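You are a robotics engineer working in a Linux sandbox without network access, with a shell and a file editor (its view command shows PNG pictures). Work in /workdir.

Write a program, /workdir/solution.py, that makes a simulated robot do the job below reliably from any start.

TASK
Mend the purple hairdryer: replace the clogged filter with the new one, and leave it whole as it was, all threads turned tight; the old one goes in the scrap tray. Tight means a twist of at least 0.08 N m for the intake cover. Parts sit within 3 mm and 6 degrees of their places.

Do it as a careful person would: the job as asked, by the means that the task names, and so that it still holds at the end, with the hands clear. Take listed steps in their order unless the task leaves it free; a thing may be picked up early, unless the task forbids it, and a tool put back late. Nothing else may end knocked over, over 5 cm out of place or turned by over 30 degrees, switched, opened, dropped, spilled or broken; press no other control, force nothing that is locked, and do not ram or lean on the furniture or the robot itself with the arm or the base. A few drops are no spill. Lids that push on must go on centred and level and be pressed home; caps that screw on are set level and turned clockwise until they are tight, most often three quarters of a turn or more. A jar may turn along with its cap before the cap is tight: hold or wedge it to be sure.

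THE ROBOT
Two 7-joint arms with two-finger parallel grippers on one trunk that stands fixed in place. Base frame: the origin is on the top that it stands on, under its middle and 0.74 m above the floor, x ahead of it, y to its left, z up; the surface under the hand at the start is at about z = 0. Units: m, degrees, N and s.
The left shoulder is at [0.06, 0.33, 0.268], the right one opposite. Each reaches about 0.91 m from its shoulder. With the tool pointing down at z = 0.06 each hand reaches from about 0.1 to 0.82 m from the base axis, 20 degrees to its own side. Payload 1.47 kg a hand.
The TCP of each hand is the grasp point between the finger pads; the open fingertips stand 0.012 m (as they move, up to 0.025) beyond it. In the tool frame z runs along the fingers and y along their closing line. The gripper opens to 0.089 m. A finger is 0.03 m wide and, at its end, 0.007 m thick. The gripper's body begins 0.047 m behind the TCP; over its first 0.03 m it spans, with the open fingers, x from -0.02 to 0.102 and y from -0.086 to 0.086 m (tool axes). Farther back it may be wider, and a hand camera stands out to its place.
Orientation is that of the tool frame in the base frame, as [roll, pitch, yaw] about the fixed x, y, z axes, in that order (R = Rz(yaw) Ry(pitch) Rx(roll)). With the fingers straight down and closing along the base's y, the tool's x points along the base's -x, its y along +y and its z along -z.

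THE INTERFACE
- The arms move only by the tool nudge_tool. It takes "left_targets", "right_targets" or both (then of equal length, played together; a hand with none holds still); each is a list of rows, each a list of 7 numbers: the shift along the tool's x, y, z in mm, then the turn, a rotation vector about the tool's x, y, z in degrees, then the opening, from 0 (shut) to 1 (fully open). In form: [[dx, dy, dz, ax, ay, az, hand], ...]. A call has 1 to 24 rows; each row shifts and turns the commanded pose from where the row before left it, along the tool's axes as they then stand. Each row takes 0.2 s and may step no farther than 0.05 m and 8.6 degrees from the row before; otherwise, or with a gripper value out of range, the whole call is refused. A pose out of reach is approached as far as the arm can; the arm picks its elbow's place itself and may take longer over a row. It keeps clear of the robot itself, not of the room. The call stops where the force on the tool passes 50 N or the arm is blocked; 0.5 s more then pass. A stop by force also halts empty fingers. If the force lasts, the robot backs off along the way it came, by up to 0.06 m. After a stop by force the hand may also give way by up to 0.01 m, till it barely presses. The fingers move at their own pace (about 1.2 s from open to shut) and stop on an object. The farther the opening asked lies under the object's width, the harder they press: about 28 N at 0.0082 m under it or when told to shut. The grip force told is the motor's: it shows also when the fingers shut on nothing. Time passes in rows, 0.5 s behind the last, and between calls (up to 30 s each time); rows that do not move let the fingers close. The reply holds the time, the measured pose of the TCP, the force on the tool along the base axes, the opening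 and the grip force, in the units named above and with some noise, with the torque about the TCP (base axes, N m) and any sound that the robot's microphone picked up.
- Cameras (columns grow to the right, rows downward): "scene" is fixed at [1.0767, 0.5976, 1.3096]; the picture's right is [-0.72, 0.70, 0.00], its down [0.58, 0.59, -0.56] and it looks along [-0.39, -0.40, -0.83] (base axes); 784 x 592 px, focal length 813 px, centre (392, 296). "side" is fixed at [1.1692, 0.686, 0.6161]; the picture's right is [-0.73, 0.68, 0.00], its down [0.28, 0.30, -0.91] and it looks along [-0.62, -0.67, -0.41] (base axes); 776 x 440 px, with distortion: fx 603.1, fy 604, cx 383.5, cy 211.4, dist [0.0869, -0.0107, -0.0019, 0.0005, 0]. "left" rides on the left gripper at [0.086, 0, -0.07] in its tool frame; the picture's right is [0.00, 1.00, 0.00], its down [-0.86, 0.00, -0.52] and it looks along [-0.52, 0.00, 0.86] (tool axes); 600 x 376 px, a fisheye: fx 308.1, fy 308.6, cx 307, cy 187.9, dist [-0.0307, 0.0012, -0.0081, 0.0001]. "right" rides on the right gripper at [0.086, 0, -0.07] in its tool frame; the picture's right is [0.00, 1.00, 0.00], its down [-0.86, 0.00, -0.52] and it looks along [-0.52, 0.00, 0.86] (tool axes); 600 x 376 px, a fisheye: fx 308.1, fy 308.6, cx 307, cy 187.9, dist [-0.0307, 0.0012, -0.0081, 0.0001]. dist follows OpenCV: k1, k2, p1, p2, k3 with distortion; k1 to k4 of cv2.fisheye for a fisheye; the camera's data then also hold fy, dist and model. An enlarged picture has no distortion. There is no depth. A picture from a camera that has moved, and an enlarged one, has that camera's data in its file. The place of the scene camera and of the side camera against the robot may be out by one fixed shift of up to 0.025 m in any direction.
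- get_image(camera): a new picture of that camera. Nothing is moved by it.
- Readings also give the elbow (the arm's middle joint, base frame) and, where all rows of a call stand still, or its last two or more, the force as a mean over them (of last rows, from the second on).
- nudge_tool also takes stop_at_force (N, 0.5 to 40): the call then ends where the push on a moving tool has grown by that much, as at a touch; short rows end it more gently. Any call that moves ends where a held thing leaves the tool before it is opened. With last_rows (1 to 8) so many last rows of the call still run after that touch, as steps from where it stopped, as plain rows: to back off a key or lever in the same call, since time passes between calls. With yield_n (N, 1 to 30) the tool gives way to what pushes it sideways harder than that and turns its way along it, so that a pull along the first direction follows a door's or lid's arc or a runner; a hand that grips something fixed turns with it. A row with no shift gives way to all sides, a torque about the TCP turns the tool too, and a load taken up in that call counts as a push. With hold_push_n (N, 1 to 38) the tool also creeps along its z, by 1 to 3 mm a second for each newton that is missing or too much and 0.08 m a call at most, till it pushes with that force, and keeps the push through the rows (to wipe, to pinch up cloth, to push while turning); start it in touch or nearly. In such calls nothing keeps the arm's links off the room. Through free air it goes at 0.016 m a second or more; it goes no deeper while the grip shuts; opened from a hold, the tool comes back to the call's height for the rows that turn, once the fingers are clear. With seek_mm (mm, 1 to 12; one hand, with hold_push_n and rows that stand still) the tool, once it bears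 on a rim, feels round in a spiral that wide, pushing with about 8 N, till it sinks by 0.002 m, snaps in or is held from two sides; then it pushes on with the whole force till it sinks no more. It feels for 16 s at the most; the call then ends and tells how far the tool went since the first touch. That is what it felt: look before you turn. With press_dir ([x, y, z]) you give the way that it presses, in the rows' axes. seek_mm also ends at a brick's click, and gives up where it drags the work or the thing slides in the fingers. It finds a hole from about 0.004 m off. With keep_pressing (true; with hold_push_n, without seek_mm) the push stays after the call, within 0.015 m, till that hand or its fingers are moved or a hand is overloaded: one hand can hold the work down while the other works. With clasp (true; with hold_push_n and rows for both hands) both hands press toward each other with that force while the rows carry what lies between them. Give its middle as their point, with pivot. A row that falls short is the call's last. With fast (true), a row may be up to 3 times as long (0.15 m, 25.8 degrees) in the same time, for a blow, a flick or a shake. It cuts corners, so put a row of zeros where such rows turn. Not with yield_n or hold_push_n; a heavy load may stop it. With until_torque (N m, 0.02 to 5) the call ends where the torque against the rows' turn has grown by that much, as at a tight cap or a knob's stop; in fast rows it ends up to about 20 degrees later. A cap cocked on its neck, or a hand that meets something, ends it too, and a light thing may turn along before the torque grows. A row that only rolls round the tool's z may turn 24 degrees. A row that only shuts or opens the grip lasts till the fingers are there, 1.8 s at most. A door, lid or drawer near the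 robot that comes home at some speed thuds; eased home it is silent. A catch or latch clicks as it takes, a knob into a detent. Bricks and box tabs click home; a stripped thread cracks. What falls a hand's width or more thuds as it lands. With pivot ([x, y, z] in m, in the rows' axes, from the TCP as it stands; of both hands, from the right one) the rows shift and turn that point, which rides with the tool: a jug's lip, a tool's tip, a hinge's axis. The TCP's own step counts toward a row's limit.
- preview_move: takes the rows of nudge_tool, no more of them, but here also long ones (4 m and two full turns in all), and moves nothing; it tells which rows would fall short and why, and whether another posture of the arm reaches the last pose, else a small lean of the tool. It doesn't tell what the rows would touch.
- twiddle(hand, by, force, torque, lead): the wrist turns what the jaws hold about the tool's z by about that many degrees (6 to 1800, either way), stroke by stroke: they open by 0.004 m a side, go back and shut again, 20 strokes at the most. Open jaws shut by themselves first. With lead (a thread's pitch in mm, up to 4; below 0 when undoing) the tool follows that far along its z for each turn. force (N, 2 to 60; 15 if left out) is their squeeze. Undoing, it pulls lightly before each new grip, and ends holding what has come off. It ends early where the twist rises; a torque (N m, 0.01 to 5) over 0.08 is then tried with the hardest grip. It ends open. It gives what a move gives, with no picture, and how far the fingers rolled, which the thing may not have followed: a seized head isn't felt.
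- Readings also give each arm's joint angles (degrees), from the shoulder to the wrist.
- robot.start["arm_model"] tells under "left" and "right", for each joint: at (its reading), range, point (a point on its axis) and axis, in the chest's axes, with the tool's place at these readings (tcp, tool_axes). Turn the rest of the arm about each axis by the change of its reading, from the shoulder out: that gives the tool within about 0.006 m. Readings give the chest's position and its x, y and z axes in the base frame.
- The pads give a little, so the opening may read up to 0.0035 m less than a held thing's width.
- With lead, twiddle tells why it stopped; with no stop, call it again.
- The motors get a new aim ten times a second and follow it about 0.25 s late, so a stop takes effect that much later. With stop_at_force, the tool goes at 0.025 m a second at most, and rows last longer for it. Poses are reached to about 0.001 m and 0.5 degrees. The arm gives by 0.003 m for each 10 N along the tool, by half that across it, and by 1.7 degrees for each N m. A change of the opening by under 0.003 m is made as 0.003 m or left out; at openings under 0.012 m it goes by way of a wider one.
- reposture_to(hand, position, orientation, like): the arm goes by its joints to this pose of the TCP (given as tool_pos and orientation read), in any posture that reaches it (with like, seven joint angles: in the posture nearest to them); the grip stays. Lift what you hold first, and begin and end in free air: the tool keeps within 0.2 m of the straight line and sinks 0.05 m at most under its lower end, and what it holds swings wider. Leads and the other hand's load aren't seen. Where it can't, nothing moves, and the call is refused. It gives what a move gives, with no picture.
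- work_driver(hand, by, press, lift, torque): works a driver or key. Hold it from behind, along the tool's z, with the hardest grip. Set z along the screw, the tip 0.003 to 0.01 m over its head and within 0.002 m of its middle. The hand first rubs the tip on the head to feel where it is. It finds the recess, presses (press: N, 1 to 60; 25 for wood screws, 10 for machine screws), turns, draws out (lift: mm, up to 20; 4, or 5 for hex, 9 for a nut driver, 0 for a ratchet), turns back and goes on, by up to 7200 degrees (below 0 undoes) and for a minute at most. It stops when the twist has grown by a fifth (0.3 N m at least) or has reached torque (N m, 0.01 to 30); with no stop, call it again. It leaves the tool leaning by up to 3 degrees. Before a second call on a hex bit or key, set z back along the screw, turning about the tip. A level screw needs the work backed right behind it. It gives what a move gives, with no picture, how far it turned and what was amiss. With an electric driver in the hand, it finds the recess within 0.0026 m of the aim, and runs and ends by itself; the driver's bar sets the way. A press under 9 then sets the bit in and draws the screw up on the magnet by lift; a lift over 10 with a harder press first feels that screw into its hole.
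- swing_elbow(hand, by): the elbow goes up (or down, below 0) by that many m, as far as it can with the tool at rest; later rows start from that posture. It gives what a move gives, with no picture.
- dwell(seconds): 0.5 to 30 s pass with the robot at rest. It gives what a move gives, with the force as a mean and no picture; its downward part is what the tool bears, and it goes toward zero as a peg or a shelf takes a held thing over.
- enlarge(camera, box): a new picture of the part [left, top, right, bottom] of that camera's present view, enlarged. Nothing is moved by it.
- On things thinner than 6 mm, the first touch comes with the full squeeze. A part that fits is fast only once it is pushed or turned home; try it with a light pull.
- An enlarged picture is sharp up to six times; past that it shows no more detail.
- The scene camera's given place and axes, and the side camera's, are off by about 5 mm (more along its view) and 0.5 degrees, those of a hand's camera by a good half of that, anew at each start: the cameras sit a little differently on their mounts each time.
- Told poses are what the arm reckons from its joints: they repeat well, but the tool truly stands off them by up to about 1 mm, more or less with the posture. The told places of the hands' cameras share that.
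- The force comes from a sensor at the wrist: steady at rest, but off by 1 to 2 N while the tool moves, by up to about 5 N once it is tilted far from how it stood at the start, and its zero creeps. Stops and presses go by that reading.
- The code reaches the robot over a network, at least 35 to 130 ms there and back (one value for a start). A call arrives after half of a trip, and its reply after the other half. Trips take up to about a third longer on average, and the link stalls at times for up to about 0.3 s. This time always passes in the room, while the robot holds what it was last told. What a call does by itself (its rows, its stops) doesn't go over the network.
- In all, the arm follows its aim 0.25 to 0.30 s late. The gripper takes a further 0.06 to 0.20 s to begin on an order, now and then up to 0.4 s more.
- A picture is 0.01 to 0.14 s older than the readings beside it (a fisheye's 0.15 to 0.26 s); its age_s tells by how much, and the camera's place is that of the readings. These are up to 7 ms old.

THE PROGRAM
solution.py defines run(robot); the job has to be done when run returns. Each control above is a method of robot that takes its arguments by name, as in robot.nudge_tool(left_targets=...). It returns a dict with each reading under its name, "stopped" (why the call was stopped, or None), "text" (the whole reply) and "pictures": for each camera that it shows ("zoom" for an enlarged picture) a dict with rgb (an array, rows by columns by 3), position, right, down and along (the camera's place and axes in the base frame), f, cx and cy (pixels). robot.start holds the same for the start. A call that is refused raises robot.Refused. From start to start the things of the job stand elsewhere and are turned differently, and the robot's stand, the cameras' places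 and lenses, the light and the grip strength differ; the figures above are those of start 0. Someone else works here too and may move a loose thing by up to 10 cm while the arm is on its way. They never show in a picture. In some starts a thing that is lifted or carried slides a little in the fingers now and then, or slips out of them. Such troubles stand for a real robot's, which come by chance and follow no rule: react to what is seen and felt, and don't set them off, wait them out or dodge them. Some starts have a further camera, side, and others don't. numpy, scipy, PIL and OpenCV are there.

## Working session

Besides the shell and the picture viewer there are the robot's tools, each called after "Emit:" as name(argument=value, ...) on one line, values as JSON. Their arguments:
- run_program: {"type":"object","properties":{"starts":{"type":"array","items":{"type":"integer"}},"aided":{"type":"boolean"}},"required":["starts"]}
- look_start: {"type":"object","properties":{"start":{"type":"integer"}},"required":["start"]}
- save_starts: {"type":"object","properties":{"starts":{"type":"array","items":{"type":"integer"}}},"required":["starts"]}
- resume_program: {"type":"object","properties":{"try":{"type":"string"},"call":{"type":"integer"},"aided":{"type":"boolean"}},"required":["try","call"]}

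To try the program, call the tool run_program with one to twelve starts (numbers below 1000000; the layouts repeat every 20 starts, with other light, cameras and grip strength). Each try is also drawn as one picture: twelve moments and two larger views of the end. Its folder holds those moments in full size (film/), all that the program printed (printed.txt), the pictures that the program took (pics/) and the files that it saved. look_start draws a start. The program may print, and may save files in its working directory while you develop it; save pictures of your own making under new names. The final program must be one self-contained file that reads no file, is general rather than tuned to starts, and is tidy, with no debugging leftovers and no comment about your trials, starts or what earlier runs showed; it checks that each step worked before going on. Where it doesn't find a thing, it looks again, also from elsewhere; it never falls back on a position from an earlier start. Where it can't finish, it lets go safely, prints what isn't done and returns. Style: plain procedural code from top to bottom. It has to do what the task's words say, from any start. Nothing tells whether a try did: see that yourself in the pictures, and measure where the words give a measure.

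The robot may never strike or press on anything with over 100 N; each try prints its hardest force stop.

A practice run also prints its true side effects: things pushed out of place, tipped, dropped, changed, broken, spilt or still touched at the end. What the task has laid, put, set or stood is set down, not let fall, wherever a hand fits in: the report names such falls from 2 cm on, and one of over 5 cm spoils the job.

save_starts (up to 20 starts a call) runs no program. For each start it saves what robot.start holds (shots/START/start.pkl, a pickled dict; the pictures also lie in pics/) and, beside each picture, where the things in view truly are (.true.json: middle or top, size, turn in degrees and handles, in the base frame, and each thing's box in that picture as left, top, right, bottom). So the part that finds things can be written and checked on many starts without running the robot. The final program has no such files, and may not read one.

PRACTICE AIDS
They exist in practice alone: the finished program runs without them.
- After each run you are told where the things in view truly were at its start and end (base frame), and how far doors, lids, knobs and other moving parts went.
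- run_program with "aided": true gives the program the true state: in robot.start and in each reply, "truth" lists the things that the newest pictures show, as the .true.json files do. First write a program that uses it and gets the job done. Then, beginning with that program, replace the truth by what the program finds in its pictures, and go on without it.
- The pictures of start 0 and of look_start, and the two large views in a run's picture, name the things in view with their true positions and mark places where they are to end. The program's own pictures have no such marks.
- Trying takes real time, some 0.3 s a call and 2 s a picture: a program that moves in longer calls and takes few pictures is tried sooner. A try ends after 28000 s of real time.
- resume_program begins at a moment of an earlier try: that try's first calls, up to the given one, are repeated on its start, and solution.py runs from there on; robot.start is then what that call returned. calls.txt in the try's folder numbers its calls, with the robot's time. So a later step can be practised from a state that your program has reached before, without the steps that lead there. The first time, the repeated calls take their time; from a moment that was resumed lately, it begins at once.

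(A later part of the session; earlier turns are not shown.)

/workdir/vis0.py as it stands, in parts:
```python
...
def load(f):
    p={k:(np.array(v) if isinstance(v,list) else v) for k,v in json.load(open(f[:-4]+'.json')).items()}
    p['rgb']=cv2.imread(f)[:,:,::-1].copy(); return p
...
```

```bash
cd /workdir && cat lib1.py && cat t1.py && cat t3.py && cat vis0.py && cat mont.py && cat solution.py | head -150
```

```text
import numpy as np, json
from scipy.spatial.transform import Rotation as Rot
np.set_printoptions(precision=4,suppress=True,linewidth=160)
S={}; GR={'left':1,'right':1}
SH={'left':np.array([0.06,0.33]),'right':np.array([0.06,-0.33])}; SG={'left':1,'right':-1}
def upd(r):
    for k,v in r.items():
        if k.startswith(('left_','right_')) or k in('time_s',): S[k]=v
    return r
def pose(h): return np.array(S[h+'_tool_pos']),Rot.from_euler('xyz',S[h+'_orientation'],degrees=True)
def down(yaw): return Rot.from_euler('xyz',[180,0,yaw],degrees=True)
def wrap(a): return (a+180)%360-180
def az(h,p): d=np.array(p[:2])-SH[h]; return np.degrees(np.arctan2(d[1],d[0]))
def yaw_now(h):
    p,R=pose(h); m=R.as_matrix(); y=np.degrees(np.arctan2(m[1,0],m[0,0])); g=az(h,p)+SG[h]*S[h+'_joint angles'][6]
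    return g+wrap(y-g)
def show(r,h,tag=''):
    print(tag,'t',r.get('time_s'),'pos',r.get(h+'_tool_pos'),r.get(h+'_orientation'),'F',r.get(h+'_ft_force'),'T',r.get(h+'_wrist_torque'),'w',r.get(h+'_gripper_width'),r.get(h+'_grasp_force'),'q',[round(q) for q in r.get(h+'_joint angles')])
    ex=[l for l in r['text'].split('\n') if not l.startswith(('left_','right_','time_s','chest','left joints','right joints'))]
    if ex: print('    >>',ex)
def truth(r):
    t=r.get('truth')
    if isinstance(t,dict): t=t['things']
    return {x['name']:x for x in t}
def go(robot,h,p,yaw=None,step=0.04,tag='go',w=None,**kw):
    if w is not None: GR[h]=min(1,w/0.089)
    p0,R0=pose(h); y0=yaw_now(h); yaw=y0 if yaw is None else yaw
    d=np.array(p)-p0
    n=max(1,int(np.ceil(max(np.linalg.norm(d)/step,abs(yaw-y0)/8))))
    rows=[]
    for i in range(n):
        R1=down(y0+(yaw-y0)*(i+1)/n)
        rows.append([float(x) for x in [*(R0.inv().apply(d/n)*1000),*(R0.inv()*R1).as_rotvec(degrees=True),GR[h]]]); R0=R1
    for i in range(0,len(rows),24):
        r=upd(robot.nudge_tool(**{h+'_targets':rows[i:i+24]},**kw))
        if r['stopped']: break
    show(r,h,tag)
    if 'out of reach' in r['text']: raise RuntimeError('reach')
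    return r
def nud(robot,h,rows,tag='nud',**kw):
    r=upd(robot.nudge_tool(**{h+'_targets':rows},**kw)); show(r,h,tag); return r
def grip(robot,h,w):
    GR[h]=min(1,w/0.089); return nud(robot,h,[[0,0,0,0,0,0,GR[h]]],'grip')
def project(pic,P):
    d=np.atleast_2d(P)-pic['position']
    x,y,z=d@pic['right'],d@pic['down'],d@pic['along']
    a,b=x/z,y/z
    if pic.get('model')=='fisheye':
        r=np.hypot(x,y); th=np.arctan2(r,z); k=pic['dist']
        td=th*(1+k[0]*th**2+k[1]*th**4+k[2]*th**6+k[3]*th**8)
        a,b=x/r*td,y/r*td
    elif pic.get('model')=='radial':
        k1,k2,p1,p2,k3=pic['dist']; r2=a*a+b*b; s=1+k1*r2+k2*r2**2+k3*r2**3
        a,b=a*s+2*p1*a*b+p2*(r2+2*a*a),b*s+p1*(r2+2*b*b)+2*p2*a*b
    return np.c_[pic['cx']+pic['f']*a,pic['cy']+pic.get('fy',pic['f'])*b]
def zoom(robot,cam,pic,P,rad):
    u,v=project(pic,P)[0]; s=rad*pic['f']/np.linalg.norm(np.array(P)-pic['position'])
    H,W=pic['rgb'].shape[:2]
    r=robot.enlarge(camera=cam,box=[int(max(0,u-s)),int(max(0,v-s)),int(min(W,u+s)),int(min(H,v+s))])
    return r
def tr(r,names=None):
    for n,t in truth(r).items():
        if n not in('dryer service board','dryer leaflet','scrap','dryer holder'): print('      T',n,t.get('centre'),t['size'],t['yaw'],t.get('tilt'),t.get('foot_top_z'))
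from vis0 import *
import glob
from scipy.optimize import least_squares
from scipy.spatial.transform import Rotation as Rot
fs=sorted(glob.glob('runs/007_start5/pics/*zoom.png'))[:4]
pics=[load(f) for f in fs]
pts=[]
for p in pics:
    g=p['rgb'].astype(np.float32); m=((g[...,0]-g[...,2]>30)&(g[...,1]>g[...,2]+15)).astype(np.uint8)
    cs,_=cv2.findContours(m,cv2.RETR_EXTERNAL,cv2.CHAIN_APPROX_NONE); c=max(cs,key=cv2.contourArea)[:,0].astype(float)
    pts.append(c[::5]); print(p['rgb'].shape,p['f'],p['cx'],p['cy'],p['along'])
def res(x,off):
    out=[]
    for p,c in zip(pics,pts):
        A=np.c_[p['right'],p['down'],p['along']]
        o=p['position']+A@x[:3]; A=A@Rot.from_rotvec(x[3:6]).as_matrix()
        d=np.c_[(c[:,0]+off-p['cx'])/p['f'],(c[:,1]+off-p['cy'])/p['f'],np.ones(len(c))]@A.T
        P=o+d*((0.1887-o[2])/d[:,2])[:,None]
        out.append(np.hypot(P[:,0]-x[6],P[:,1]-x[7])-x[8])
    return np.r_[np.concatenate(out)/0.0002,x[:3]/0.003,x[3:6]/0.006]
for off in (0,0.5):
    s=least_squares(res,[0,0,0,0,0,0,0.553,0.064,0.025],args=(off,),x_scale=0.001)
    print(s.x[:3]*1000,np.degrees(s.x[3:6]),s.x[6:]*1000,np.std(s.fun)*0.2)
np.save('cal5.npy',s.x)
import time,sys
exec(open('src/a_head.py').read()+open('src/b_vision.py').read())
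from vis0 import load
np.set_printoptions(precision=2,suppress=True)
x=np.load('cal5.npy')
A='runs/007_start5/pics/';B='runs/008_start5/pics/'
L=[(A+'006',COVER,(0.553,0.064,0.1887)),(A+'009',COVER,(0.553,0.064,0.1887)),(A+'016',COVER,(0.553,0.064,0.1887)),(A+'023',COVER,(0.553,0.065,0.264)),(A+'033',COVER,(0.5,-0.089,0.041)),
(A+'038',SCREEN,(0.552,0.064,0.184)),(A+'044',SCREEN,(0.552,0.064,0.184)),(A+'052',SCREEN,(0.552,0.064,0.238)),(B+'062',SCREEN,(0.39,-0.09,0.02)),(B+'114',SCREEN,(0.384,-0.08,0.02)),
(B+'066',OLD_FILTER,(0.552,0.064,0.182)),(B+'072',OLD_FILTER,(0.552,0.064,0.182)),(B+'085',OLD_FILTER,(0.158,0.094,0.03)),(B+'090',FAN_HUB,(0.552,0.064,0.156)),(B+'128',FAN_HUB,(0.552,0.064,0.156)),(B+'094',NEW_FILTER,(0.694,0.079,0.034)),
('runs/005_start5/pics/036',SCREEN,(0.555,0.072,0.188))]
for f,part,c in L:
    p=remounted(load(f+'_zoom.png'),x[:6]); c=np.array(c); t=time.time()
    face,px=fit_face(p,part,Face(c+[0.004,-0.003,0.003],UP),0.015); t=time.time()-t
    others=[q.name for q in (COVER,SCREEN,OLD_FILTER,NEW_FILTER,FAN_HUB) if q is not part and fit_face(p,q,Face(c,UP),0.015)[0] is not None]
    print(f[-3:],part.name,None if face is None else (face.top*1000,round(tilt(face.axis),1),len(px)),round(t,2),others)
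import numpy as np, json, cv2
from lib1 import project
def load(f):
    p={k:(np.array(v) if isinstance(v,list) else v) for k,v in json.load(open(f[:-4]+'.json')).items()}
    p['rgb']=cv2.imread(f)[:,:,::-1].copy(); return p
def top(pic,c,half,res):
    g=np.arange(-half,half+res/2,res); X,Y=np.meshgrid(g,g)
    P=np.c_[c[0]+X.ravel(),c[1]+Y.ravel(),np.full(X.size,c[2])]
    uv=project(pic,P).astype(np.float32).reshape(*X.shape,2)
    return cv2.remap(pic['rgb'],uv[...,0],uv[...,1],cv2.INTER_LINEAR)
import sys
from PIL import Image, ImageDraw
out=sys.argv[1]; cols=int(sys.argv[2]); sc=float(sys.argv[3]); fs=sys.argv[4:]
ims=[Image.open(f).convert('RGB') for f in fs]
ims=[m.resize((int(m.width*sc),int(m.height*sc)),Image.LANCZOS) for m in ims]
w=max(m.width for m in ims);h=max(m.height for m in ims)
W=Image.new('RGB',(w*cols,h*((len(ims)+cols-1)//cols)))
for i,m in enumerate(ims):
    ImageDraw.Draw(m).text((3,3),'/'.join(fs[i].split('/')[-3:]),fill=(255,255,0))
    W.paste(m,((i%cols)*w,(i//cols)*h))
W.save(out)
import numpy as np, json
from scipy.spatial.transform import Rotation as Rot
np.set_printoptions(precision=4,suppress=True,linewidth=160)
S={}; GR={'left':1,'right':1}
SH={'left':np.array([0.06,0.33]),'right':np.array([0.06,-0.33])}; SG={'left':1,'right':-1}
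def upd(r):
    for k,v in r.items():
        if k.startswith(('left_','right_')) or k in('time_s',): S[k]=v
    return r
def pose(h): return np.array(S[h+'_tool_pos']),Rot.from_euler('xyz',S[h+'_orientation'],degrees=True)
def down(yaw): return Rot.from_euler('xyz',[180,0,yaw],degrees=True)
def wrap(a): return (a+180)%360-180
def az(h,p): d=np.array(p[:2])-SH[h]; return np.degrees(np.arctan2(d[1],d[0]))
def yaw_now(h):
    p,R=pose(h); m=R.as_matrix(); y=np.degrees(np.arctan2(m[1,0],m[0,0])); g=az(h,p)+SG[h]*S[h+'_joint angles'][6]
    return g+wrap(y-g)
def show(r,h,tag=''):
    print(tag,'t',r.get('time_s'),'pos',r.get(h+'_tool_pos'),r.get(h+'_orientation'),'F',r.get(h+'_ft_force'),'T',r.get(h+'_wrist_torque'),'w',r.get(h+'_gripper_width'),r.get(h+'_grasp_force'),'q',[round(q) for q in r.get(h+'_joint angles')])
    ex=[l for l in r['text'].split('\n') if not l.startswith(('left_','right_','time_s','chest','left joints','right joints'))]
    if ex: print('    >>',ex)
def truth(r):
    t=r.get('truth')
    if isinstance(t,dict): t=t['things']
    return {x['name']:x for x in t}
def go(robot,h,p,yaw=None,step=0.04,tag='go',w=None,**kw):
    if w is not None: GR[h]=min(1,w/0.089)
    p0,R0=pose(h); y0=yaw_now(h); yaw=y0 if yaw is None else yaw
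    d=np.array(p)-p0
    n=max(1,int(np.ceil(max(np.linalg.norm(d)/step,abs(yaw-y0)/8))))
    rows=[]
    for i in range(n):
        R1=down(y0+(yaw-y0)*(i+1)/n)
        rows.append([float(x) for x in [*(R0.inv().apply(d/n)*1000),*(R0.inv()*R1).as_rotvec(degrees=True),GR[h]]]); R0=R1
    for i in range(0,len(rows),24):
        r=upd(robot.nudge_tool(**{h+'_targets':rows[i:i+24]},**kw))
        if r['stopped']: break
    show(r,h,tag)
    if 'out of reach' in r['text']: raise RuntimeError('reach')
    return r
def nud(robot,h,rows,tag='nud',**kw):
    r=upd(robot.nudge_tool(**{h+'_targets':rows},**kw)); show(r,h,tag); return r
def grip(robot,h,w):
    GR[h]=min(1,w/0.089); return nud(robot,h,[[0,0,0,0,0,0,GR[h]]],'grip')
def project(pic,P):
    d=np.atleast_2d(P)-pic['position']
    x,y,z=d@pic['right'],d@pic['down'],d@pic['along']
    a,b=x/z,y/z
    if pic.get('model')=='fisheye':
        r=np.hypot(x,y); th=np.arctan2(r,z); k=pic['dist']
        td=th*(1+k[0]*th**2+k[1]*th**4+k[2]*th**6+k[3]*th**8)
        a,b=x/r*td,y/r*td
    elif pic.get('model')=='radial':
        k1,k2,p1,p2,k3=pic['dist']; r2=a*a+b*b; s=1+k1*r2+k2*r2**2+k3*r2**3
        a,b=a*s+2*p1*a*b+p2*(r2+2*a*a),b*s+p1*(r2+2*b*b)+2*p2*a*b
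    return np.c_[pic['cx']+pic['f']*a,pic['cy']+pic.get('fy',pic['f'])*b]
def zoom(robot,cam,pic,P,rad):
    u,v=project(pic,P)[0]; s=rad*pic['f']/np.linalg.norm(np.array(P)-pic['position'])
    H,W=pic['rgb'].shape[:2]
    r=robot.enlarge(camera=cam,box=[int(max(0,u-s)),int(max(0,v-s)),int(min(W,u+s)),int(min(H,v+s))])
    return r
def tr(r,names=None):
    for n,t in truth(r).items():
        if n not in('dryer service board','dryer leaflet','scrap','dryer holder'): print('      T',n,t.get('centre'),t['size'],t['yaw'],t.get('tilt'),t.get('foot_top_z'))
SIDE={"position": [2.017, 0.5809, 0.9146], "right": [-0.3627, 0.9319, 0.0], "down": [0.3964, 0.1543, -0.905], "along": [-0.8434, -0.3282, -0.4254], "f": 603.1, "cx": 383.5, "cy": 211.4, "fy": 604.0, "dist": [0.0869, -0.0107, -0.0019, 0.0005, 0], "model": "radial", "age_s": 0.035}
def run(robot):
    upd(robot.start); h='left'
    side={k:np.array(v) for k,v in SIDE.items()}; side['rgb']=np.zeros((440,776))
    c=np.array([0.5523,0.0638,0.17]); GR[h]=0.053/0.089
    def sd(P): r=zoom(robot,'side',side,P,0.05); t=truth(r); print('   ',t.get('intake cover'),'\n   ',t.get('purple hairdryer'),'\n   ',t.get('dryer holder'))
    r=upd(robot.twiddle(hand=h,by=1080,lead=2,force=15,torque=0.13)); show(r,h,'tw'); sd(c)
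    grip(robot,h,0.048)
    for k in range(5):
        nud(robot,h,[[0,0,0,0,0,1.5,GR[h]]]*1+[[0,0,0,0,0,0,GR[h]]]*4)
    sd(c)
    for k in range(3):
        nud(robot,h,[[0,0,0,0,0,3,GR[h]]]*1+[[0,0,0,0,0,0,GR[h]]]*4)
    sd(c)
```

```bash
cd /workdir && ls runs/009_start5 runs/008_start5 && cat runs/009_start5/printed.txt | cut -c1-400 | tail -40; cat runs/009_start5/calls.txt | tail -30 | cut -c1-200
```

```text
runs/008_start5:
calls.txt
film
film.png
pics
printed.txt
solution.py

runs/009_start5:
calls.txt
film
film.png
pics
printed.txt
solution.py
tw t 193.3 pos [0.5523, 0.0633, 0.2615] [179.9, 0.1, 0.4] F [0.1, 0.2, 0.4] T [-0.04, 0.01, -0.01] w 0.0 15.8 q [42, 17, -16, 90, 5, 73, 26]
    >> ['fingers rolled: 0.0', 'strokes: 0', 'stopped: the jaws are shut, and hold nothing']
    {'name': 'intake cover', 'centre': [0.59, -0.113, 0.024], 'size': [0.057, 0.057, 0.032], 'yaw': -89.0, 'tilt': 0, 'foot_top_z': [0.008, 0.041]} 
    {'name': 'purple hairdryer', 'centre': [0.491, 0.064, 0.093], 'size': [0.196, 0.072, 0.15], 'yaw': -179.0, 'tilt': 0, 'foot_top_z': [0.017, 0.168]} 
    {'name': 'dryer holder', 'centre': [0.509, 0.064, 0.07], 'size': [0.19, 0.1, 0.124], 'yaw': 180.0, 'tilt': 0, 'foot_top_z': [0.008, 0.133]}
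grip t 195.1 pos [0.5523, 0.0633, 0.2615] [179.9, 0.1, 0.4] F [0.0, 0.2, 0.4] T [-0.03, -0.01, 0.0] w 0.048 0.1 q [42, 17, -16, 90, 5, 73, 26]
nud t 196.7 pos [0.5523, 0.0633, 0.2615] [179.9, 0.1, -1.4] F [0.1, 0.2, 0.3] T [-0.03, 0.01, 0.0] w 0.048 0.1 q [42, 17, -16, 90, 5, 73, 24]
nud t 198.3 pos [0.5524, 0.0633, 0.2615] [179.9, 0.1, -2.6] F [0.1, 0.3, 0.3] T [-0.05, 0.0, 0.0] w 0.048 0.1 q [42, 17, -16, 90, 5, 73, 23]
nud t 199.9 pos [0.5523, 0.0633, 0.2614] [179.9, 0.1, -4.1] F [0.0, 0.3, 0.2] T [-0.05, -0.01, -0.01] w 0.048 0.1 q [41, 17, -15, 90, 5, 73, 21]
nud t 201.5 pos [0.5523, 0.0633, 0.2614] [179.9, 0.1, -5.6] F [0.0, 0.2, 0.3] T [-0.05, 0.0, -0.01] w 0.048 0.1 q [41, 17, -15, 90, 5, 73, 20]
nud t 203.1 pos [0.5523, 0.0633, 0.2614] [179.9, 0.1, -7.1] F [0.1, 0.2, 0.3] T [-0.04, 0.01, 0.0] w 0.048 0.0 q [41, 17, -15, 90, 5, 73, 18]
    {'name': 'intake cover', 'centre': [0.59, -0.113, 0.024], 'size': [0.057, 0.057, 0.032], 'yaw': -89.0, 'tilt': 0, 'foot_top_z': [0.008, 0.041]} 
    {'name': 'purple hairdryer', 'centre': [0.491, 0.064, 0.093], 'size': [0.196, 0.072, 0.15], 'yaw': -179.0, 'tilt': 0, 'foot_top_z': [0.017, 0.168]} 
    {'name': 'dryer holder', 'centre': [0.509, 0.064, 0.07], 'size': [0.19, 0.1, 0.124], 'yaw': 180.0, 'tilt': 0, 'foot_top_z': [0.008, 0.133]}
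nud t 204.8 pos [0.5523, 0.0632, 0.2614] [179.9, 0.1, -10.1] F [0.1, 0.3, 0.2] T [-0.05, 0.01, 0.0] w 0.048 0.1 q [41, 17, -15, 90, 5, 73, 15]
nud t 206.5 pos [0.5523, 0.0632, 0.2613] [179.9, 0.1, -13.0] F [-0.1, 0.2, 0.2] T [-0.04, -0.02, -0.01] w 0.048 0.0 q [40, 17, -14, 90, 4, 73, 12]
nud t 208.1 pos [0.5523, 0.0632, 0.2613] [179.9, 0.1, -16.2] F [0.0, 0.3, 0.4] T [-0.04, 0.0, 0.0] w 0.048 0.1 q [40, 17, -14, 90, 4, 73, 9]
    {'name': 'intake cover', 'centre': [0.59, -0.113, 0.024], 'size': [0.057, 0.057, 0.032], 'yaw': -89.0, 'tilt': 0, 'foot_top_z': [0.008, 0.041]} 
    {'name': 'purple hairdryer', 'centre': [0.491, 0.064, 0.093], 'size': [0.196, 0.072, 0.15], 'yaw': -179.0, 'tilt': 0, 'foot_top_z': [0.017, 0.168]} 
    {'name': 'dryer holder', 'centre': [0.509, 0.064, 0.07], 'size': [0.19, 0.1, 0.124], 'yaw': 180.0, 'tilt': 0, 'foot_top_z': [0.008, 0.133]}
104 166.9 s enlarge
105 170.0 s nudge_tool
106 170.0 s enlarge
107 171.3 s nudge_tool
108 172.3 s nudge_tool
109 172.3 s get_image
110 172.4 s enlarge
111 175.5 s nudge_tool
112 177.0 s nudge_tool
113 178.6 s nudge_tool
114 180.2 s nudge_tool
115 182.0 s nudge_tool
116 185.1 s nudge_tool
117 186.0 s nudge_tool
118 186.1 s enlarge
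119 190.5 s nudge_tool
120 190.6 s enlarge
121 193.3 s twiddle
122 193.4 s enlarge
123 195.1 s nudge_tool
124 196.7 s nudge_tool
125 198.3 s nudge_tool
126 199.9 s nudge_tool
127 201.5 s nudge_tool
128 203.1 s nudge_tool
129 203.2 s enlarge
130 204.8 s nudge_tool
131 206.5 s nudge_tool
132 208.1 s nudge_tool
133 208.2 s enlarge
```

View /workdir/start0/pics/000_scene.png

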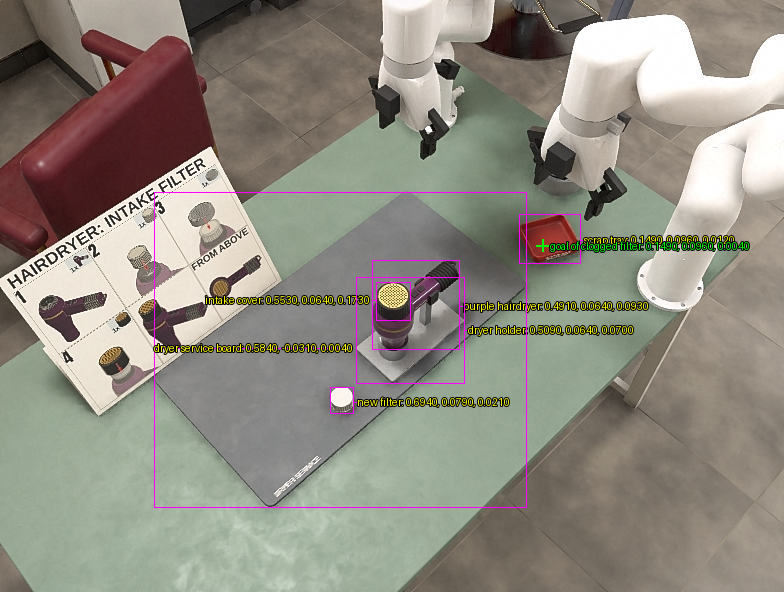

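```bash
cd /workdir && cat lst.py && python3 lst.py | cut -c1-260 && ls runs/002_start5/pics runs/003_start5/pics | head -60
```

```text
import json,glob,pickle
for s in range(20):
    T={}
    for f in glob.glob(f'shots/{s}/pics/*.true.json'):
        for t in json.load(open(f))['things']: T[t['name']]=t
    d=pickle.load(open(f'shots/{s}/start.pkl','rb'))
    print('---',s,list(d['pictures']),d['left_tool_pos'],d['right_tool_pos'],d['chest position'], d['pictures']['scene']['position'], d['pictures']['scene']['f'],d['pictures']['scene']['rgb'].shape)
    for n,t in T.items(): print('   ',n,t.get('centre',t.get('top')),t['size'],t['yaw'],t.get('tilt'),t.get('foot_top_z'))
--- 0 ['scene', 'right', 'left', 'side'] [0.3305, 0.2103, 0.3925] [0.3843, -0.0763, 0.3442] [0.0001, -0.0, 0.2681] [1.0767 0.5976 1.3096] 813.3 (592, 784, 3)
    new filter [0.694, 0.079, 0.021] [0.039, 0.039, 0.026] 180.0 0 [0.008, 0.034]
    intake cover [0.553, 0.064, 0.173] [0.057, 0.057, 0.032] 180.0 0 [0.156, 0.189]
    scrap [0.149, 0.096, 0.004] [0.094, 0.084] 154.0 None None
    purple hairdryer [0.491, 0.064, 0.093] [0.196, 0.072, 0.15] 180.0 0 [0.017, 0.168]
    dryer holder [0.509, 0.064, 0.07] [0.19, 0.1, 0.124] -180.0 0 [0.008, 0.133]
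    dryer service board [0.584, -0.031, 0.004] [0.65, 0.34, 0.008] -180.0 0 [0.0, 0.008]
    scrap tray [0.149, 0.096, 0.012] [0.1, 0.09, 0.024] 154.0 0 [0.0, 0.024]
--- 1 ['scene', 'right', 'left', 'side'] [0.3374, 0.198, 0.3817] [0.3848, -0.0732, 0.4503] [-0.0001, -0.0001, 0.2681] [1.1954 0.2808 0.8988] 716.1 (592, 784, 3)
    new filter [0.694, 0.079, 0.021] [0.039, 0.039, 0.026] 180.0 0 [0.008, 0.034]
    intake cover [0.553, 0.064, 0.173] [0.057, 0.057, 0.032] 180.0 0 [0.156, 0.189]
    scrap [0.179, 0.1, 0.004] [0.094, 0.084] 171.0 None None
    purple hairdryer [0.492, 0.064, 0.093] [0.196, 0.072, 0.15] 180.0 0 [0.017, 0.168]
    scrap tray [0.179, 0.1, 0.012] [0.1, 0.09, 0.024] 171.0 0 [0.0, 0.024]
    dryer holder [0.509, 0.064, 0.07] [0.19, 0.1, 0.124] 180.0 0 [0.008, 0.133]
--- 2 ['scene', 'right', 'left', 'side'] [0.3831, 0.0783, 0.4497] [0.4156, -0.3037, 0.3898] [-0.0001, 0.0, 0.2681] [0.2724 0.6882 0.7665] 716.0 (592, 784, 3)
    new filter [0.476, -0.223, 0.021] [0.039, 0.039, 0.026] 135.0 0 [0.008, 0.034]
    intake cover [0.366, -0.133, 0.173] [0.057, 0.057, 0.032] 135.0 0 [0.156, 0.189]
    scrap [0.076, 0.161, 0.004] [0.094, 0.084] 139.0 None None
    purple hairdryer [0.322, -0.09, 0.093] [0.196, 0.072, 0.15] 135.0 0 [0.017, 0.168]
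    dryer service board [0.321, -0.223, 0.004] [0.65, 0.34, 0.008] 135.0 0 [0.0, 0.008]
    dryer leaflet [0.29, -0.572, 0.133] [0.42, 0.193, 0.265] 135.0 0 [0.0, 0.265]
    dryer holder [0.335, -0.102, 0.07] [0.19, 0.1, 0.124] 135.0 0 [0.008, 0.133]
--- 3 ['scene', 'right', 'left', 'side'] [0.3166, 0.2296, 0.4354] [0.457, -0.0729, 0.4488] [-0.0001, -0.0, 0.2681] [1.2361 0.3468 0.8458] 690.5 (592, 784, 3)
    new filter [0.694, 0.079, 0.021] [0.039, 0.039, 0.026] 180.0 0 [0.008, 0.034]
    intake cover [0.553, 0.064, 0.173] [0.057, 0.057, 0.032] 180.0 0 [0.156, 0.189]
    scrap [0.153, 0.134, 0.004] [0.094, 0.084] -149.0 None None
    purple hairdryer [0.492, 0.064, 0.093] [0.196, 0.072, 0.15] 180.0 0 [0.017, 0.168]
--- 4 ['scene', 'right', 'left', 'side'] [0.3178, 0.041, 0.4037] [0.3365, -0.2005, 0.4091] [-0.0001, -0.0001, 0.268] [ 1.1976 -0.3929  1.2096] 813.3 (592, 784, 3)
    new filter [0.511, -0.187, 0.021] [0.039, 0.039, 0.026] 135.0 0 [0.008, 0.034]
    intake cover [0.401, -0.098, 0.173] [0.057, 0.057, 0.032] 135.0 0 [0.156, 0.189]
    scrap [0.087, 0.121, 0.004] [0.094, 0.084] 118.0 None None
    purple hairdryer [0.358, -0.055, 0.093] [0.196, 0.072, 0.15] 135.0 0 [0.017, 0.168]
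    dryer holder [0.37, -0.067, 0.07] [0.19, 0.1, 0.124] 135.0 0 [0.008, 0.133]
    dryer service board [0.356, -0.187, 0.004] [0.65, 0.34, 0.008] 135.0 0 [0.0, 0.008]
--- 5 ['scene', 'right', 'left', 'side'] [0.3334, 0.2053, 0.3779] [0.3836, -0.0795, 0.4142] [0.0, -0.0, 0.268] [1.239  0.4968 0.7287] 660.1 (592, 784, 3)
    new filter [0.694, 0.079, 0.021] [0.039, 0.039, 0.026] 180.0 0 [0.008, 0.034]
    intake cover [0.553, 0.064, 0.173] [0.057, 0.057, 0.032] 180.0 0 [0.156, 0.189]
    scrap [0.158, 0.095, 0.004] [0.094, 0.084] 144.0 None None
    purple hairdryer [0.492, 0.064, 0.093] [0.196, 0.072, 0.15] 180.0 0 [0.017, 0.168]
    dryer holder [0.509, 0.064, 0.07] [0.19, 0.1, 0.124] 180.0 0 [0.008, 0.133]
    scrap tray [0.158, 0.095, 0.012] [0.1, 0.09, 0.024] 144.0 0 [0.0, 0.024]
--- 6 ['scene', 'right', 'left', 'side'] [0.3901, 0.0359, 0.3216] [0.3676, -0.2816, 0.3489] [0.0001, -0.0001, 0.2681] [ 1.0591 -0.1169  0.9983] 652.2 (592, 784, 3)
    new filter [0.547, -0.223, 0.021] [0.039, 0.039, 0.026] 135.0 0 [0.008, 0.034]
    intake cover [0.436, -0.133, 0.173] [0.057, 0.057, 0.032] 135.0 0 [0.156, 0.189]
    scrap [0.099, 0.122, 0.004] [0.094, 0.084] 162.0 None None
    purple hairdryer [0.393, -0.09, 0.093] [0.196, 0.072, 0.15] 135.0 0 [0.017, 0.168]
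    dryer holder [0.405, -0.102, 0.07] [0.19, 0.1, 0.124] 135.0 0 [0.008, 0.133]
    dryer service board [0.391, -0.223, 0.004] [0.65, 0.34, 0.008] 135.0 0 [0.0, 0.008]
    dryer leaflet [0.396, -0.609, 0.133] [0.42, 0.193, 0.265] 135.0 0 [0.0, 0.265]
    scrap tray [0.099, 0.122, 0.012] [0.1, 0.09, 0.024] 162.0 0 [0.0, 0.024]
--- 7 ['scene', 'right', 'left', 'side'] [0.3189, 0.0322, 0.4028] [0.3051, -0.2464, 0.3959] [-0.0, -0.0001, 0.2679] [ 1.2611 -0.606   1.1147] 813.3 (592, 784, 3)
    new filter [0.511, -0.258, 0.021] [0.039, 0.039, 0.026] 135.0 0 [0.008, 0.034]
    intake cover [0.401, -0.169, 0.173] [0.057, 0.057, 0.032] 135.0 0 [0.156, 0.189]
    scrap [0.161, 0.142, 0.004] [0.094, 0.084] 157.0 None None
    purple hairdryer [0.358, -0.125, 0.093] [0.196, 0.072, 0.15] 135.0 0 [0.017, 0.168]
    dryer holder [0.37, -0.138, 0.07] [0.19, 0.1, 0.124] 135.0 0 [0.008, 0.133]
    dryer service board [0.356, -0.258, 0.004] [0.65, 0.34, 0.008] 135.0 0 [0.0, 0.008]
    scrap tray [0.161, 0.142, 0.012] [0.1, 0.09, 0.024] 157.0 0 [0.0, 0.024]
--- 8 ['scene', 'right', 'left', 'side'] [0.3429, 0.1887, 0.4324] [0.3758, -0.1124, 0.3965] [-0.0, 0.0001, 0.2681] [1.0907 0.2632 0.9865] 765.7 (592, 784, 3)
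    new filter [0.694, 0.079, 0.021] [0.039, 0.039, 0.026] 180.0 0 [0.008, 0.034]
    intake cover [0.553, 0.064, 0.173] [0.057, 0.057, 0.032] 180.0 0 [0.156, 0.189]
    scrap [0.158, -0.005, 0.004] [0.094, 0.084] -153.0 None None
    purple hairdryer [0.492, 0.064, 0.093] [0.196, 0.072, 0.15] 180.0 0 [0.017, 0.168]
    dryer holder [0.509, 0.064, 0.07] [0.19, 0.1, 0.124] 180.0 0 [0.008, 0.133]
--- 9 ['scene', 'right', 'left', 'side'] [0.4618, 0.033, 0.3771] [0.331, -0.3241, 0.4444] [0.0001, -0.0001, 0.268] [ 0.896  -0.3188  1.0002] 707.9 (592, 784, 3)
    new filter [0.476, -0.223, 0.021] [0.039, 0.039, 0.026] 135.0 0 [0.008, 0.034]
    intake cover [0.366, -0.133, 0.173] [0.057, 0.057, 0.032] 135.0 0 [0.156, 0.189]
    scrap [0.064, 0.14, 0.004] [0.094, 0.084] 119.0 None None
    purple hairdryer [0.322, -0.09, 0.093] [0.196, 0.072, 0.15] 135.0 0 [0.017, 0.168]
    dryer holder [0.335, -0.102, 0.07] [0.19, 0.1, 0.124] 135.0 0 [0.008, 0.133]
    dryer leaflet [0.287, -0.58, 0.133] [0.42, 0.193, 0.265] 135.0 0 [0.0, 0.265]
--- 10 ['scene', 'right', 'left', 'side'] [0.3117, 0.236, 0.4461] [0.3759, -0.1112, 0.4298] [0.0002, 0.0, 0.2681] [1.2181 0.6052 1.2121] 813.3 (592, 784, 3)
    new filter [0.694, 0.079, 0.021] [0.039, 0.039, 0.026] 180.0 0 [0.008, 0.034]
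    intake cover [0.553, 0.064, 0.173] [0.057, 0.057, 0.032] 180.0 0 [0.156, 0.189]
    scrap [0.172, 0.136, 0.004] [0.094, 0.084] -176.0 None None
    purple hairdryer [0.492, 0.064, 0.093] [0.196, 0.072, 0.15] 180.0 0 [0.017, 0.168]
--- 11 ['scene', 'right', 'left', 'side'] [0.336, 0.2012, 0.4201] [0.3725, -0.1192, 0.4081] [-0.0001, 0.0002, 0.2679] [1.2764 0.397  0.7362] 738.5 (592, 784, 3)
    new filter [0.694, 0.079, 0.021] [0.039, 0.039, 0.026] 180.0 0 [0.008, 0.034]
    intake cover [0.553, 0.064, 0.173] [0.057, 0.057, 0.032] 180.0 0 [0.156, 0.189]
    scrap [0.155, -0.004, 0.004] [0.094, 0.084] -164.0 None None
    purple hairdryer [0.492, 0.064, 0.093] [0.196, 0.072, 0.15] 180.0 0 [0.017, 0.168]
    dryer holder [0.509, 0.064, 0.07] [0.19, 0.1, 0.124] 180.0 0 [0.008, 0.133]
--- 12 ['scene', 'right', 'left', 'side'] [0.3325, 0.2081, 0.4419] [0.3806, -0.0895, 0.4266] [-0.0001, 0.0001, 0.2681] [1.1159 0.2439 1.0097] 716.3 (592, 784, 3)
    new filter [0.694, 0.079, 0.021] [0.039, 0.039, 0.026] 180.0 0 [0.008, 0.034]
    intake cover [0.553, 0.064, 0.173] [0.057, 0.057, 0.032] 180.0 0 [0.156, 0.189]
    scrap [0.158, 0.167, 0.004] [0.094, 0.084] 161.0 None None
    purple hairdryer [0.491, 0.064, 0.093] [0.196, 0.072, 0.15] 180.0 0 [0.017, 0.168]
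    dryer holder [0.509, 0.064, 0.07] [0.19, 0.1, 0.124] -180.0 0 [0.008, 0.133]
--- 13 ['scene', 'right', 'left', 'side'] [0.3167, 0.0493, 0.3877] [0.3156, -0.2318, 0.3858] [-0.0, 0.0002, 0.2679] [ 0.9829 -0.0904  0.9573] 630.4 (592, 784, 3)
    new filter [0.476, -0.223, 0.021] [0.039, 0.039, 0.026] 135.0 0 [0.008, 0.034]
    intake cover [0.366, -0.134, 0.173] [0.057, 0.057, 0.032] 135.0 0 [0.156, 0.189]
    scrap [0.087, 0.168, 0.004] [0.094, 0.084] 144.0 None None
    purple hairdryer [0.322, -0.09, 0.093] [0.196, 0.072, 0.15] 135.0 0 [0.017, 0.168]
    dryer service board [0.321, -0.223, 0.004] [0.65, 0.34, 0.008] 135.0 0 [0.0, 0.008]
    dryer holder [0.335, -0.103, 0.07] [0.19, 0.1, 0.124] 135.0 0 [0.008, 0.133]
--- 14 ['scene', 'right', 'left', 'side'] [0.4568, 0.0751, 0.4152] [0.3077, -0.2412, 0.4487] [-0.0001, -0.0001, 0.2681] [ 1.222  -0.1225  0.7663] 675.1 (592, 784, 3)
    new filter [0.547, -0.223, 0.021] [0.039, 0.039, 0.026] 135.0 0 [0.008, 0.034]
    intake cover [0.436, -0.133, 0.173] [0.057, 0.057, 0.032] 135.0 0 [0.156, 0.189]
    scrap [0.126, 0.108, 0.004] [0.094, 0.084] 123.0 None None
    purple hairdryer [0.393, -0.09, 0.093] [0.196, 0.072, 0.15] 135.0 0 [0.017, 0.168]
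    dryer holder [0.405, -0.102, 0.07] [0.19, 0.1, 0.124] 135.0 0 [0.008, 0.133]
--- 15 ['scene', 'right', 'left', 'side'] [0.3807, 0.0935, 0.4396] [0.3156, -0.2316, 0.3879] [-0.0002, -0.0001, 0.2679] [ 1.4196 -0.5209  0.9756] 813.3 (592, 784, 3)
    new filter [0.547, -0.223, 0.021] [0.039, 0.039, 0.026] 135.0 0 [0.008, 0.034]
    intake cover [0.436, -0.133, 0.173] [0.057, 0.057, 0.032] 135.0 0 [0.156, 0.189]
    scrap [0.135, 0.105, 0.004] [0.094, 0.084] 165.0 None None
    purple hairdryer [0.393, -0.09, 0.093] [0.196, 0.072, 0.15] 135.0 0 [0.017, 0.168]
    dryer service board [0.391, -0.223, 0.004] [0.65, 0.34, 0.008] 135.0 0 [0.0, 0.008]
    dryer holder [0.405, -0.102, 0.07] [0.19, 0.1, 0.124] 135.0 0 [0.008, 0.133]
--- 16 ['scene', 'right', 'left', 'side'] [0.4011, 0.2307, 0.3472] [0.3835, -0.0793, 0.4033] [-0.0001, -0.0001, 0.268] [1.2693 0.2132 0.8263] 717.3 (592, 784, 3)
    new filter [0.694, 0.079, 0.021] [0.039, 0.039, 0.026] 180.0 0 [0.008, 0.034]
    intake cover [0.553, 0.064, 0.173] [0.057, 0.057, 0.032] 180.0 0 [0.156, 0.189]
    scrap [0.164, -0.006, 0.004] [0.094, 0.084] 157.0 None None
    purple hairdryer [0.492, 0.064, 0.093] [0.196, 0.072, 0.15] 180.0 0 [0.017, 0.168]
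    dryer holder [0.509, 0.064, 0.07] [0.19, 0.1, 0.124] 180.0 0 [0.008, 0.133]
    dryer service board [0.584, -0.031, 0.004] [0.65, 0.34, 0.008] 180.0 0 [0.0, 0.008]
--- 17 ['scene', 'right', 'left', 'side'] [0.3195, 0.227, 0.4222] [0.3761, -0.1102, 0.4286] [-0.0, 0.0, 0.2679] [1.4554 0.5906 1.0601] 813.3 (592, 784, 3)
    new filter [0.694, 0.079, 0.021] [0.039, 0.039, 0.026] 180.0 0 [0.008, 0.034]
    intake cover [0.553, 0.064, 0.173] [0.057, 0.057, 0.032] 180.0 0 [0.156, 0.189]
    scrap [0.16, 0.165, 0.004] [0.094, 0.084] -157.0 None None
    purple hairdryer [0.492, 0.064, 0.093] [0.196, 0.072, 0.15] 180.0 0 [0.017, 0.168]
    scrap tray [0.16, 0.165, 0.012] [0.1, 0.09, 0.024] -157.0 0 [0.0, 0.024]
--- 18 ['scene', 'right', 'left', 'side'] [0.3692, 0.2792, 0.376] [0.3781, -0.1015, 0.3737] [-0.0001, -0.0001, 0.268] [1.0078 0.6005 0.9247] 619.9 (592, 784, 3)
    new filter [0.694, 0.079, 0.021] [0.039, 0.039, 0.026] 180.0 0 [0.008, 0.034]
    intake cover [0.553, 0.064, 0.173] [0.057, 0.057, 0.032] 180.0 0 [0.156, 0.189]
    scrap [0.172, 0.156, 0.004] [0.094, 0.084] 174.0 None None
    purple hairdryer [0.492, 0.064, 0.093] [0.196, 0.072, 0.15] 180.0 0 [0.017, 0.168]
    dryer holder [0.509, 0.064, 0.07] [0.19, 0.1, 0.124] 180.0 0 [0.008, 0.133]
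    dryer service board [0.584, -0.031, 0.004] [0.65, 0.34, 0.008] 180.0 0 [0.0, 0.008]
    scrap tray [0.172, 0.156, 0.012] [0.1, 0.09, 0.024] 174.0 0 [0.0, 0.024]
--- 19 ['scene', 'right', 'left', 'side'] [0.3243, 0.2202, 0.392] [0.3744, -0.1151, 0.4419] [0.0, -0.0001, 0.2681] [1.1712 0.3726 0.8754] 676.8 (592, 784, 3)
    new filter [0.694, 0.079, 0.021] [0.039, 0.039, 0.026] 180.0 0 [0.008, 0.034]
    intake cover [0.553, 0.064, 0.173] [0.057, 0.057, 0.032] 180.0 0 [0.156, 0.189]
    scrap [0.141, 0.121, 0.004] [0.094, 0.084] -159.0 None None
    purple hairdryer [0.492, 0.064, 0.093] [0.196, 0.072, 0.15] 180.0 0 [0.017, 0.168]
    scrap tray [0.141, 0.121, 0.012] [0.1, 0.09, 0.024] -159.0 0 [0.0, 0.024]
    dryer holder [0.509, 0.064, 0.07] [0.19, 0.1, 0.124] 180.0 0 [0.008, 0.133]
runs/002_start5/pics:
000_left.json
000_left.png
000_right.json
000_right.png
000_scene.json
000_scene.png
000_side.json
000_side.png
001_zoom.json
001_zoom.png
002_zoom.json
002_zoom.png
003_zoom.json
003_zoom.png
004_zoom.json
004_zoom.png
005_zoom.json
005_zoom.png
006_zoom.json
006_zoom.png
007_zoom.json
007_zoom.png
008_zoom.json
008_zoom.png
009_zoom.json
009_zoom.png

runs/003_start5/pics:
000_left.json
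000_left.png
000_right.json
000_right.png
000_scene.json
000_scene.png
000_side.json
000_side.png
003_left.json
003_left.png
004_zoom.json
004_zoom.png
007_left.json
007_left.png
008_zoom.json
008_zoom.png
010_left.json
010_left.png
011_zoom.json
011_zoom.png
014_zoom.json
014_zoom.png
```

```bash
cd /workdir && python3 - <<'E'
import pickle,numpy as np
for s in range(20):
    d=pickle.load(open(f'shots/{s}/start.pkl','rb'))
    print(s,list(d['pictures']),np.round(d['pictures']['scene']['position'],2),d['pictures']['scene']['rgb'].shape,round(d['pictures']['scene']['f']),d['left_tool_pos'],d['right_tool_pos'],d['left_orientation'][2],d['right_orientation'][2],d['chest position'], d['pictures']['left']['rgb'].shape, round(d['pictures']['left']['f']),d['pictures']['left'].get('model'),d['pictures']['scene'].get('model'))
print(d.keys())
print(d['arm_model']['left'])
E
```

```text
0 ['scene', 'right', 'left', 'side'] [1.08 0.6  1.31] (592, 784, 3) 813 [0.3305, 0.2103, 0.3925] [0.3843, -0.0763, 0.3442] 180.0 -180.0 [0.0001, -0.0, 0.2681] (376, 600, 3) 308 fisheye None
1 ['scene', 'right', 'left', 'side'] [1.2  0.28 0.9 ] (592, 784, 3) 716 [0.3374, 0.198, 0.3817] [0.3848, -0.0732, 0.4503] 179.9 -180.0 [-0.0001, -0.0001, 0.2681] (376, 600, 3) 308 fisheye None
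2 ['scene', 'right', 'left', 'side'] [0.27 0.69 0.77] (592, 784, 3) 716 [0.3831, 0.0783, 0.4497] [0.4156, -0.3037, 0.3898] 179.9 180.0 [-0.0001, 0.0, 0.2681] (376, 600, 3) 308 fisheye None
3 ['scene', 'right', 'left', 'side'] [1.24 0.35 0.85] (592, 784, 3) 690 [0.3166, 0.2296, 0.4354] [0.457, -0.0729, 0.4488] 179.9 -179.9 [-0.0001, -0.0, 0.2681] (376, 600, 3) 308 fisheye None
4 ['scene', 'right', 'left', 'side'] [ 1.2  -0.39  1.21] (592, 784, 3) 813 [0.3178, 0.041, 0.4037] [0.3365, -0.2005, 0.4091] 180.0 -180.0 [-0.0001, -0.0001, 0.268] (376, 600, 3) 308 fisheye None
5 ['scene', 'right', 'left', 'side'] [1.24 0.5  0.73] (592, 784, 3) 660 [0.3334, 0.2053, 0.3779] [0.3836, -0.0795, 0.4142] -180.0 -180.0 [0.0, -0.0, 0.268] (376, 600, 3) 308 fisheye None
6 ['scene', 'right', 'left', 'side'] [ 1.06 -0.12  1.  ] (592, 784, 3) 652 [0.3901, 0.0359, 0.3216] [0.3676, -0.2816, 0.3489] -179.9 179.9 [0.0001, -0.0001, 0.2681] (376, 600, 3) 308 fisheye None
7 ['scene', 'right', 'left', 'side'] [ 1.26 -0.61  1.11] (592, 784, 3) 813 [0.3189, 0.0322, 0.4028] [0.3051, -0.2464, 0.3959] 180.0 179.9 [-0.0, -0.0001, 0.2679] (376, 600, 3) 308 fisheye None
8 ['scene', 'right', 'left', 'side'] [1.09 0.26 0.99] (592, 784, 3) 766 [0.3429, 0.1887, 0.4324] [0.3758, -0.1124, 0.3965] 180.0 179.9 [-0.0, 0.0001, 0.2681] (376, 600, 3) 308 fisheye None
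9 ['scene', 'right', 'left', 'side'] [ 0.9  -0.32  1.  ] (592, 784, 3) 708 [0.4618, 0.033, 0.3771] [0.331, -0.3241, 0.4444] 180.0 179.9 [0.0001, -0.0001, 0.268] (376, 600, 3) 308 fisheye None
10 ['scene', 'right', 'left', 'side'] [1.22 0.61 1.21] (592, 784, 3) 813 [0.3117, 0.236, 0.4461] [0.3759, -0.1112, 0.4298] 179.9 179.9 [0.0002, 0.0, 0.2681] (376, 600, 3) 308 fisheye None
11 ['scene', 'right', 'left', 'side'] [1.28 0.4  0.74] (592, 784, 3) 738 [0.336, 0.2012, 0.4201] [0.3725, -0.1192, 0.4081] 180.0 -180.0 [-0.0001, 0.0002, 0.2679] (376, 600, 3) 308 fisheye None
12 ['scene', 'right', 'left', 'side'] [1.12 0.24 1.01] (592, 784, 3) 716 [0.3325, 0.2081, 0.4419] [0.3806, -0.0895, 0.4266] -179.9 -179.9 [-0.0001, 0.0001, 0.2681] (376, 600, 3) 308 fisheye None
13 ['scene', 'right', 'left', 'side'] [ 0.98 -0.09  0.96] (592, 784, 3) 630 [0.3167, 0.0493, 0.3877] [0.3156, -0.2318, 0.3858] 180.0 180.0 [-0.0, 0.0002, 0.2679] (376, 600, 3) 308 fisheye None
14 ['scene', 'right', 'left', 'side'] [ 1.22 -0.12  0.77] (592, 784, 3) 675 [0.4568, 0.0751, 0.4152] [0.3077, -0.2412, 0.4487] -179.9 -179.8 [-0.0001, -0.0001, 0.2681] (376, 600, 3) 308 fisheye None
15 ['scene', 'right', 'left', 'side'] [ 1.42 -0.52  0.98] (592, 784, 3) 813 [0.3807, 0.0935, 0.4396] [0.3156, -0.2316, 0.3879] 180.0 180.0 [-0.0002, -0.0001, 0.2679] (376, 600, 3) 308 fisheye None
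16 ['scene', 'right', 'left', 'side'] [1.27 0.21 0.83] (592, 784, 3) 717 [0.4011, 0.2307, 0.3472] [0.3835, -0.0793, 0.4033] 180.0 180.0 [-0.0001, -0.0001, 0.268] (376, 600, 3) 308 fisheye None
17 ['scene', 'right', 'left', 'side'] [1.46 0.59 1.06] (592, 784, 3) 813 [0.3195, 0.227, 0.4222] [0.3761, -0.1102, 0.4286] -180.0 179.9 [-0.0, 0.0, 0.2679] (376, 600, 3) 308 fisheye None
18 ['scene', 'right', 'left', 'side'] [1.01 0.6  0.92] (592, 784, 3) 620 [0.3692, 0.2792, 0.376] [0.3781, -0.1015, 0.3737] -180.0 180.0 [-0.0001, -0.0001, 0.268] (376, 600, 3) 308 fisheye None
19 ['scene', 'right', 'left', 'side'] [1.17 0.37 0.88] (592, 784, 3) 677 [0.3243, 0.2202, 0.392] [0.3744, -0.1151, 0.4419] -180.0 -180.0 [0.0, -0.0001, 0.2681] (376, 600, 3) 308 fisheye None
dict_keys(['stopped', 'text', 'time_s', 'left_tool_pos', 'left_orientation', 'left_ft_force', 'left_wrist_torque', 'left_gripper_width', 'left_grasp_force', 'left_joint angles', 'left_elbow', 'right_tool_pos', 'right_orientation', 'right_ft_force', 'right_wrist_torque', 'right_gripper_width', 'right_grasp_force', 'right_joint angles', 'right_elbow', 'chest position', 'chest axes', 'pictures', 'arm_model'])
{'at': [62.96, -40.62, -24.13, 120.54, -15.59, 97.24, -137.82], 'range': [[-175.0, 175.0], [-116.0, 118.0], [-175.0, 175.0], [-3.0, 181.0], [-175.0, 175.0], [-95.0, 178.0], [-175.0, 175.0]], 'point': [[0.06, 0.33, 0.0], [0.06, 0.33, 0.0], [-0.0267, 0.4999, 0.2224], [0.0089, 0.4773, 0.2536], [0.2677, 0.2709, 0.3709], [0.2677, 0.2709, 0.3709], [0.3241, 0.2199, 0.2739]], 'axis': [[0.0, 0.0, -1.0], [0.8907, 0.4546, 0.0], [0.296, -0.5799, -0.759], [0.6718, 0.6913, -0.2662], [-0.7352, 0.666, -0.1261], [0.6713, 0.7412, 0.0004], [-0.0003, -0.0003, 1.0]], 'slides': [False, False, False, False, False, False, False], 'tcp': [0.3241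, 0.22, 0.1241], 'tool_axes': [[-1.0, -0.0003, -0.0003], [-0.0003, 1.0, 0.0003], [0.0003, 0.0003, -1.0]]}
```

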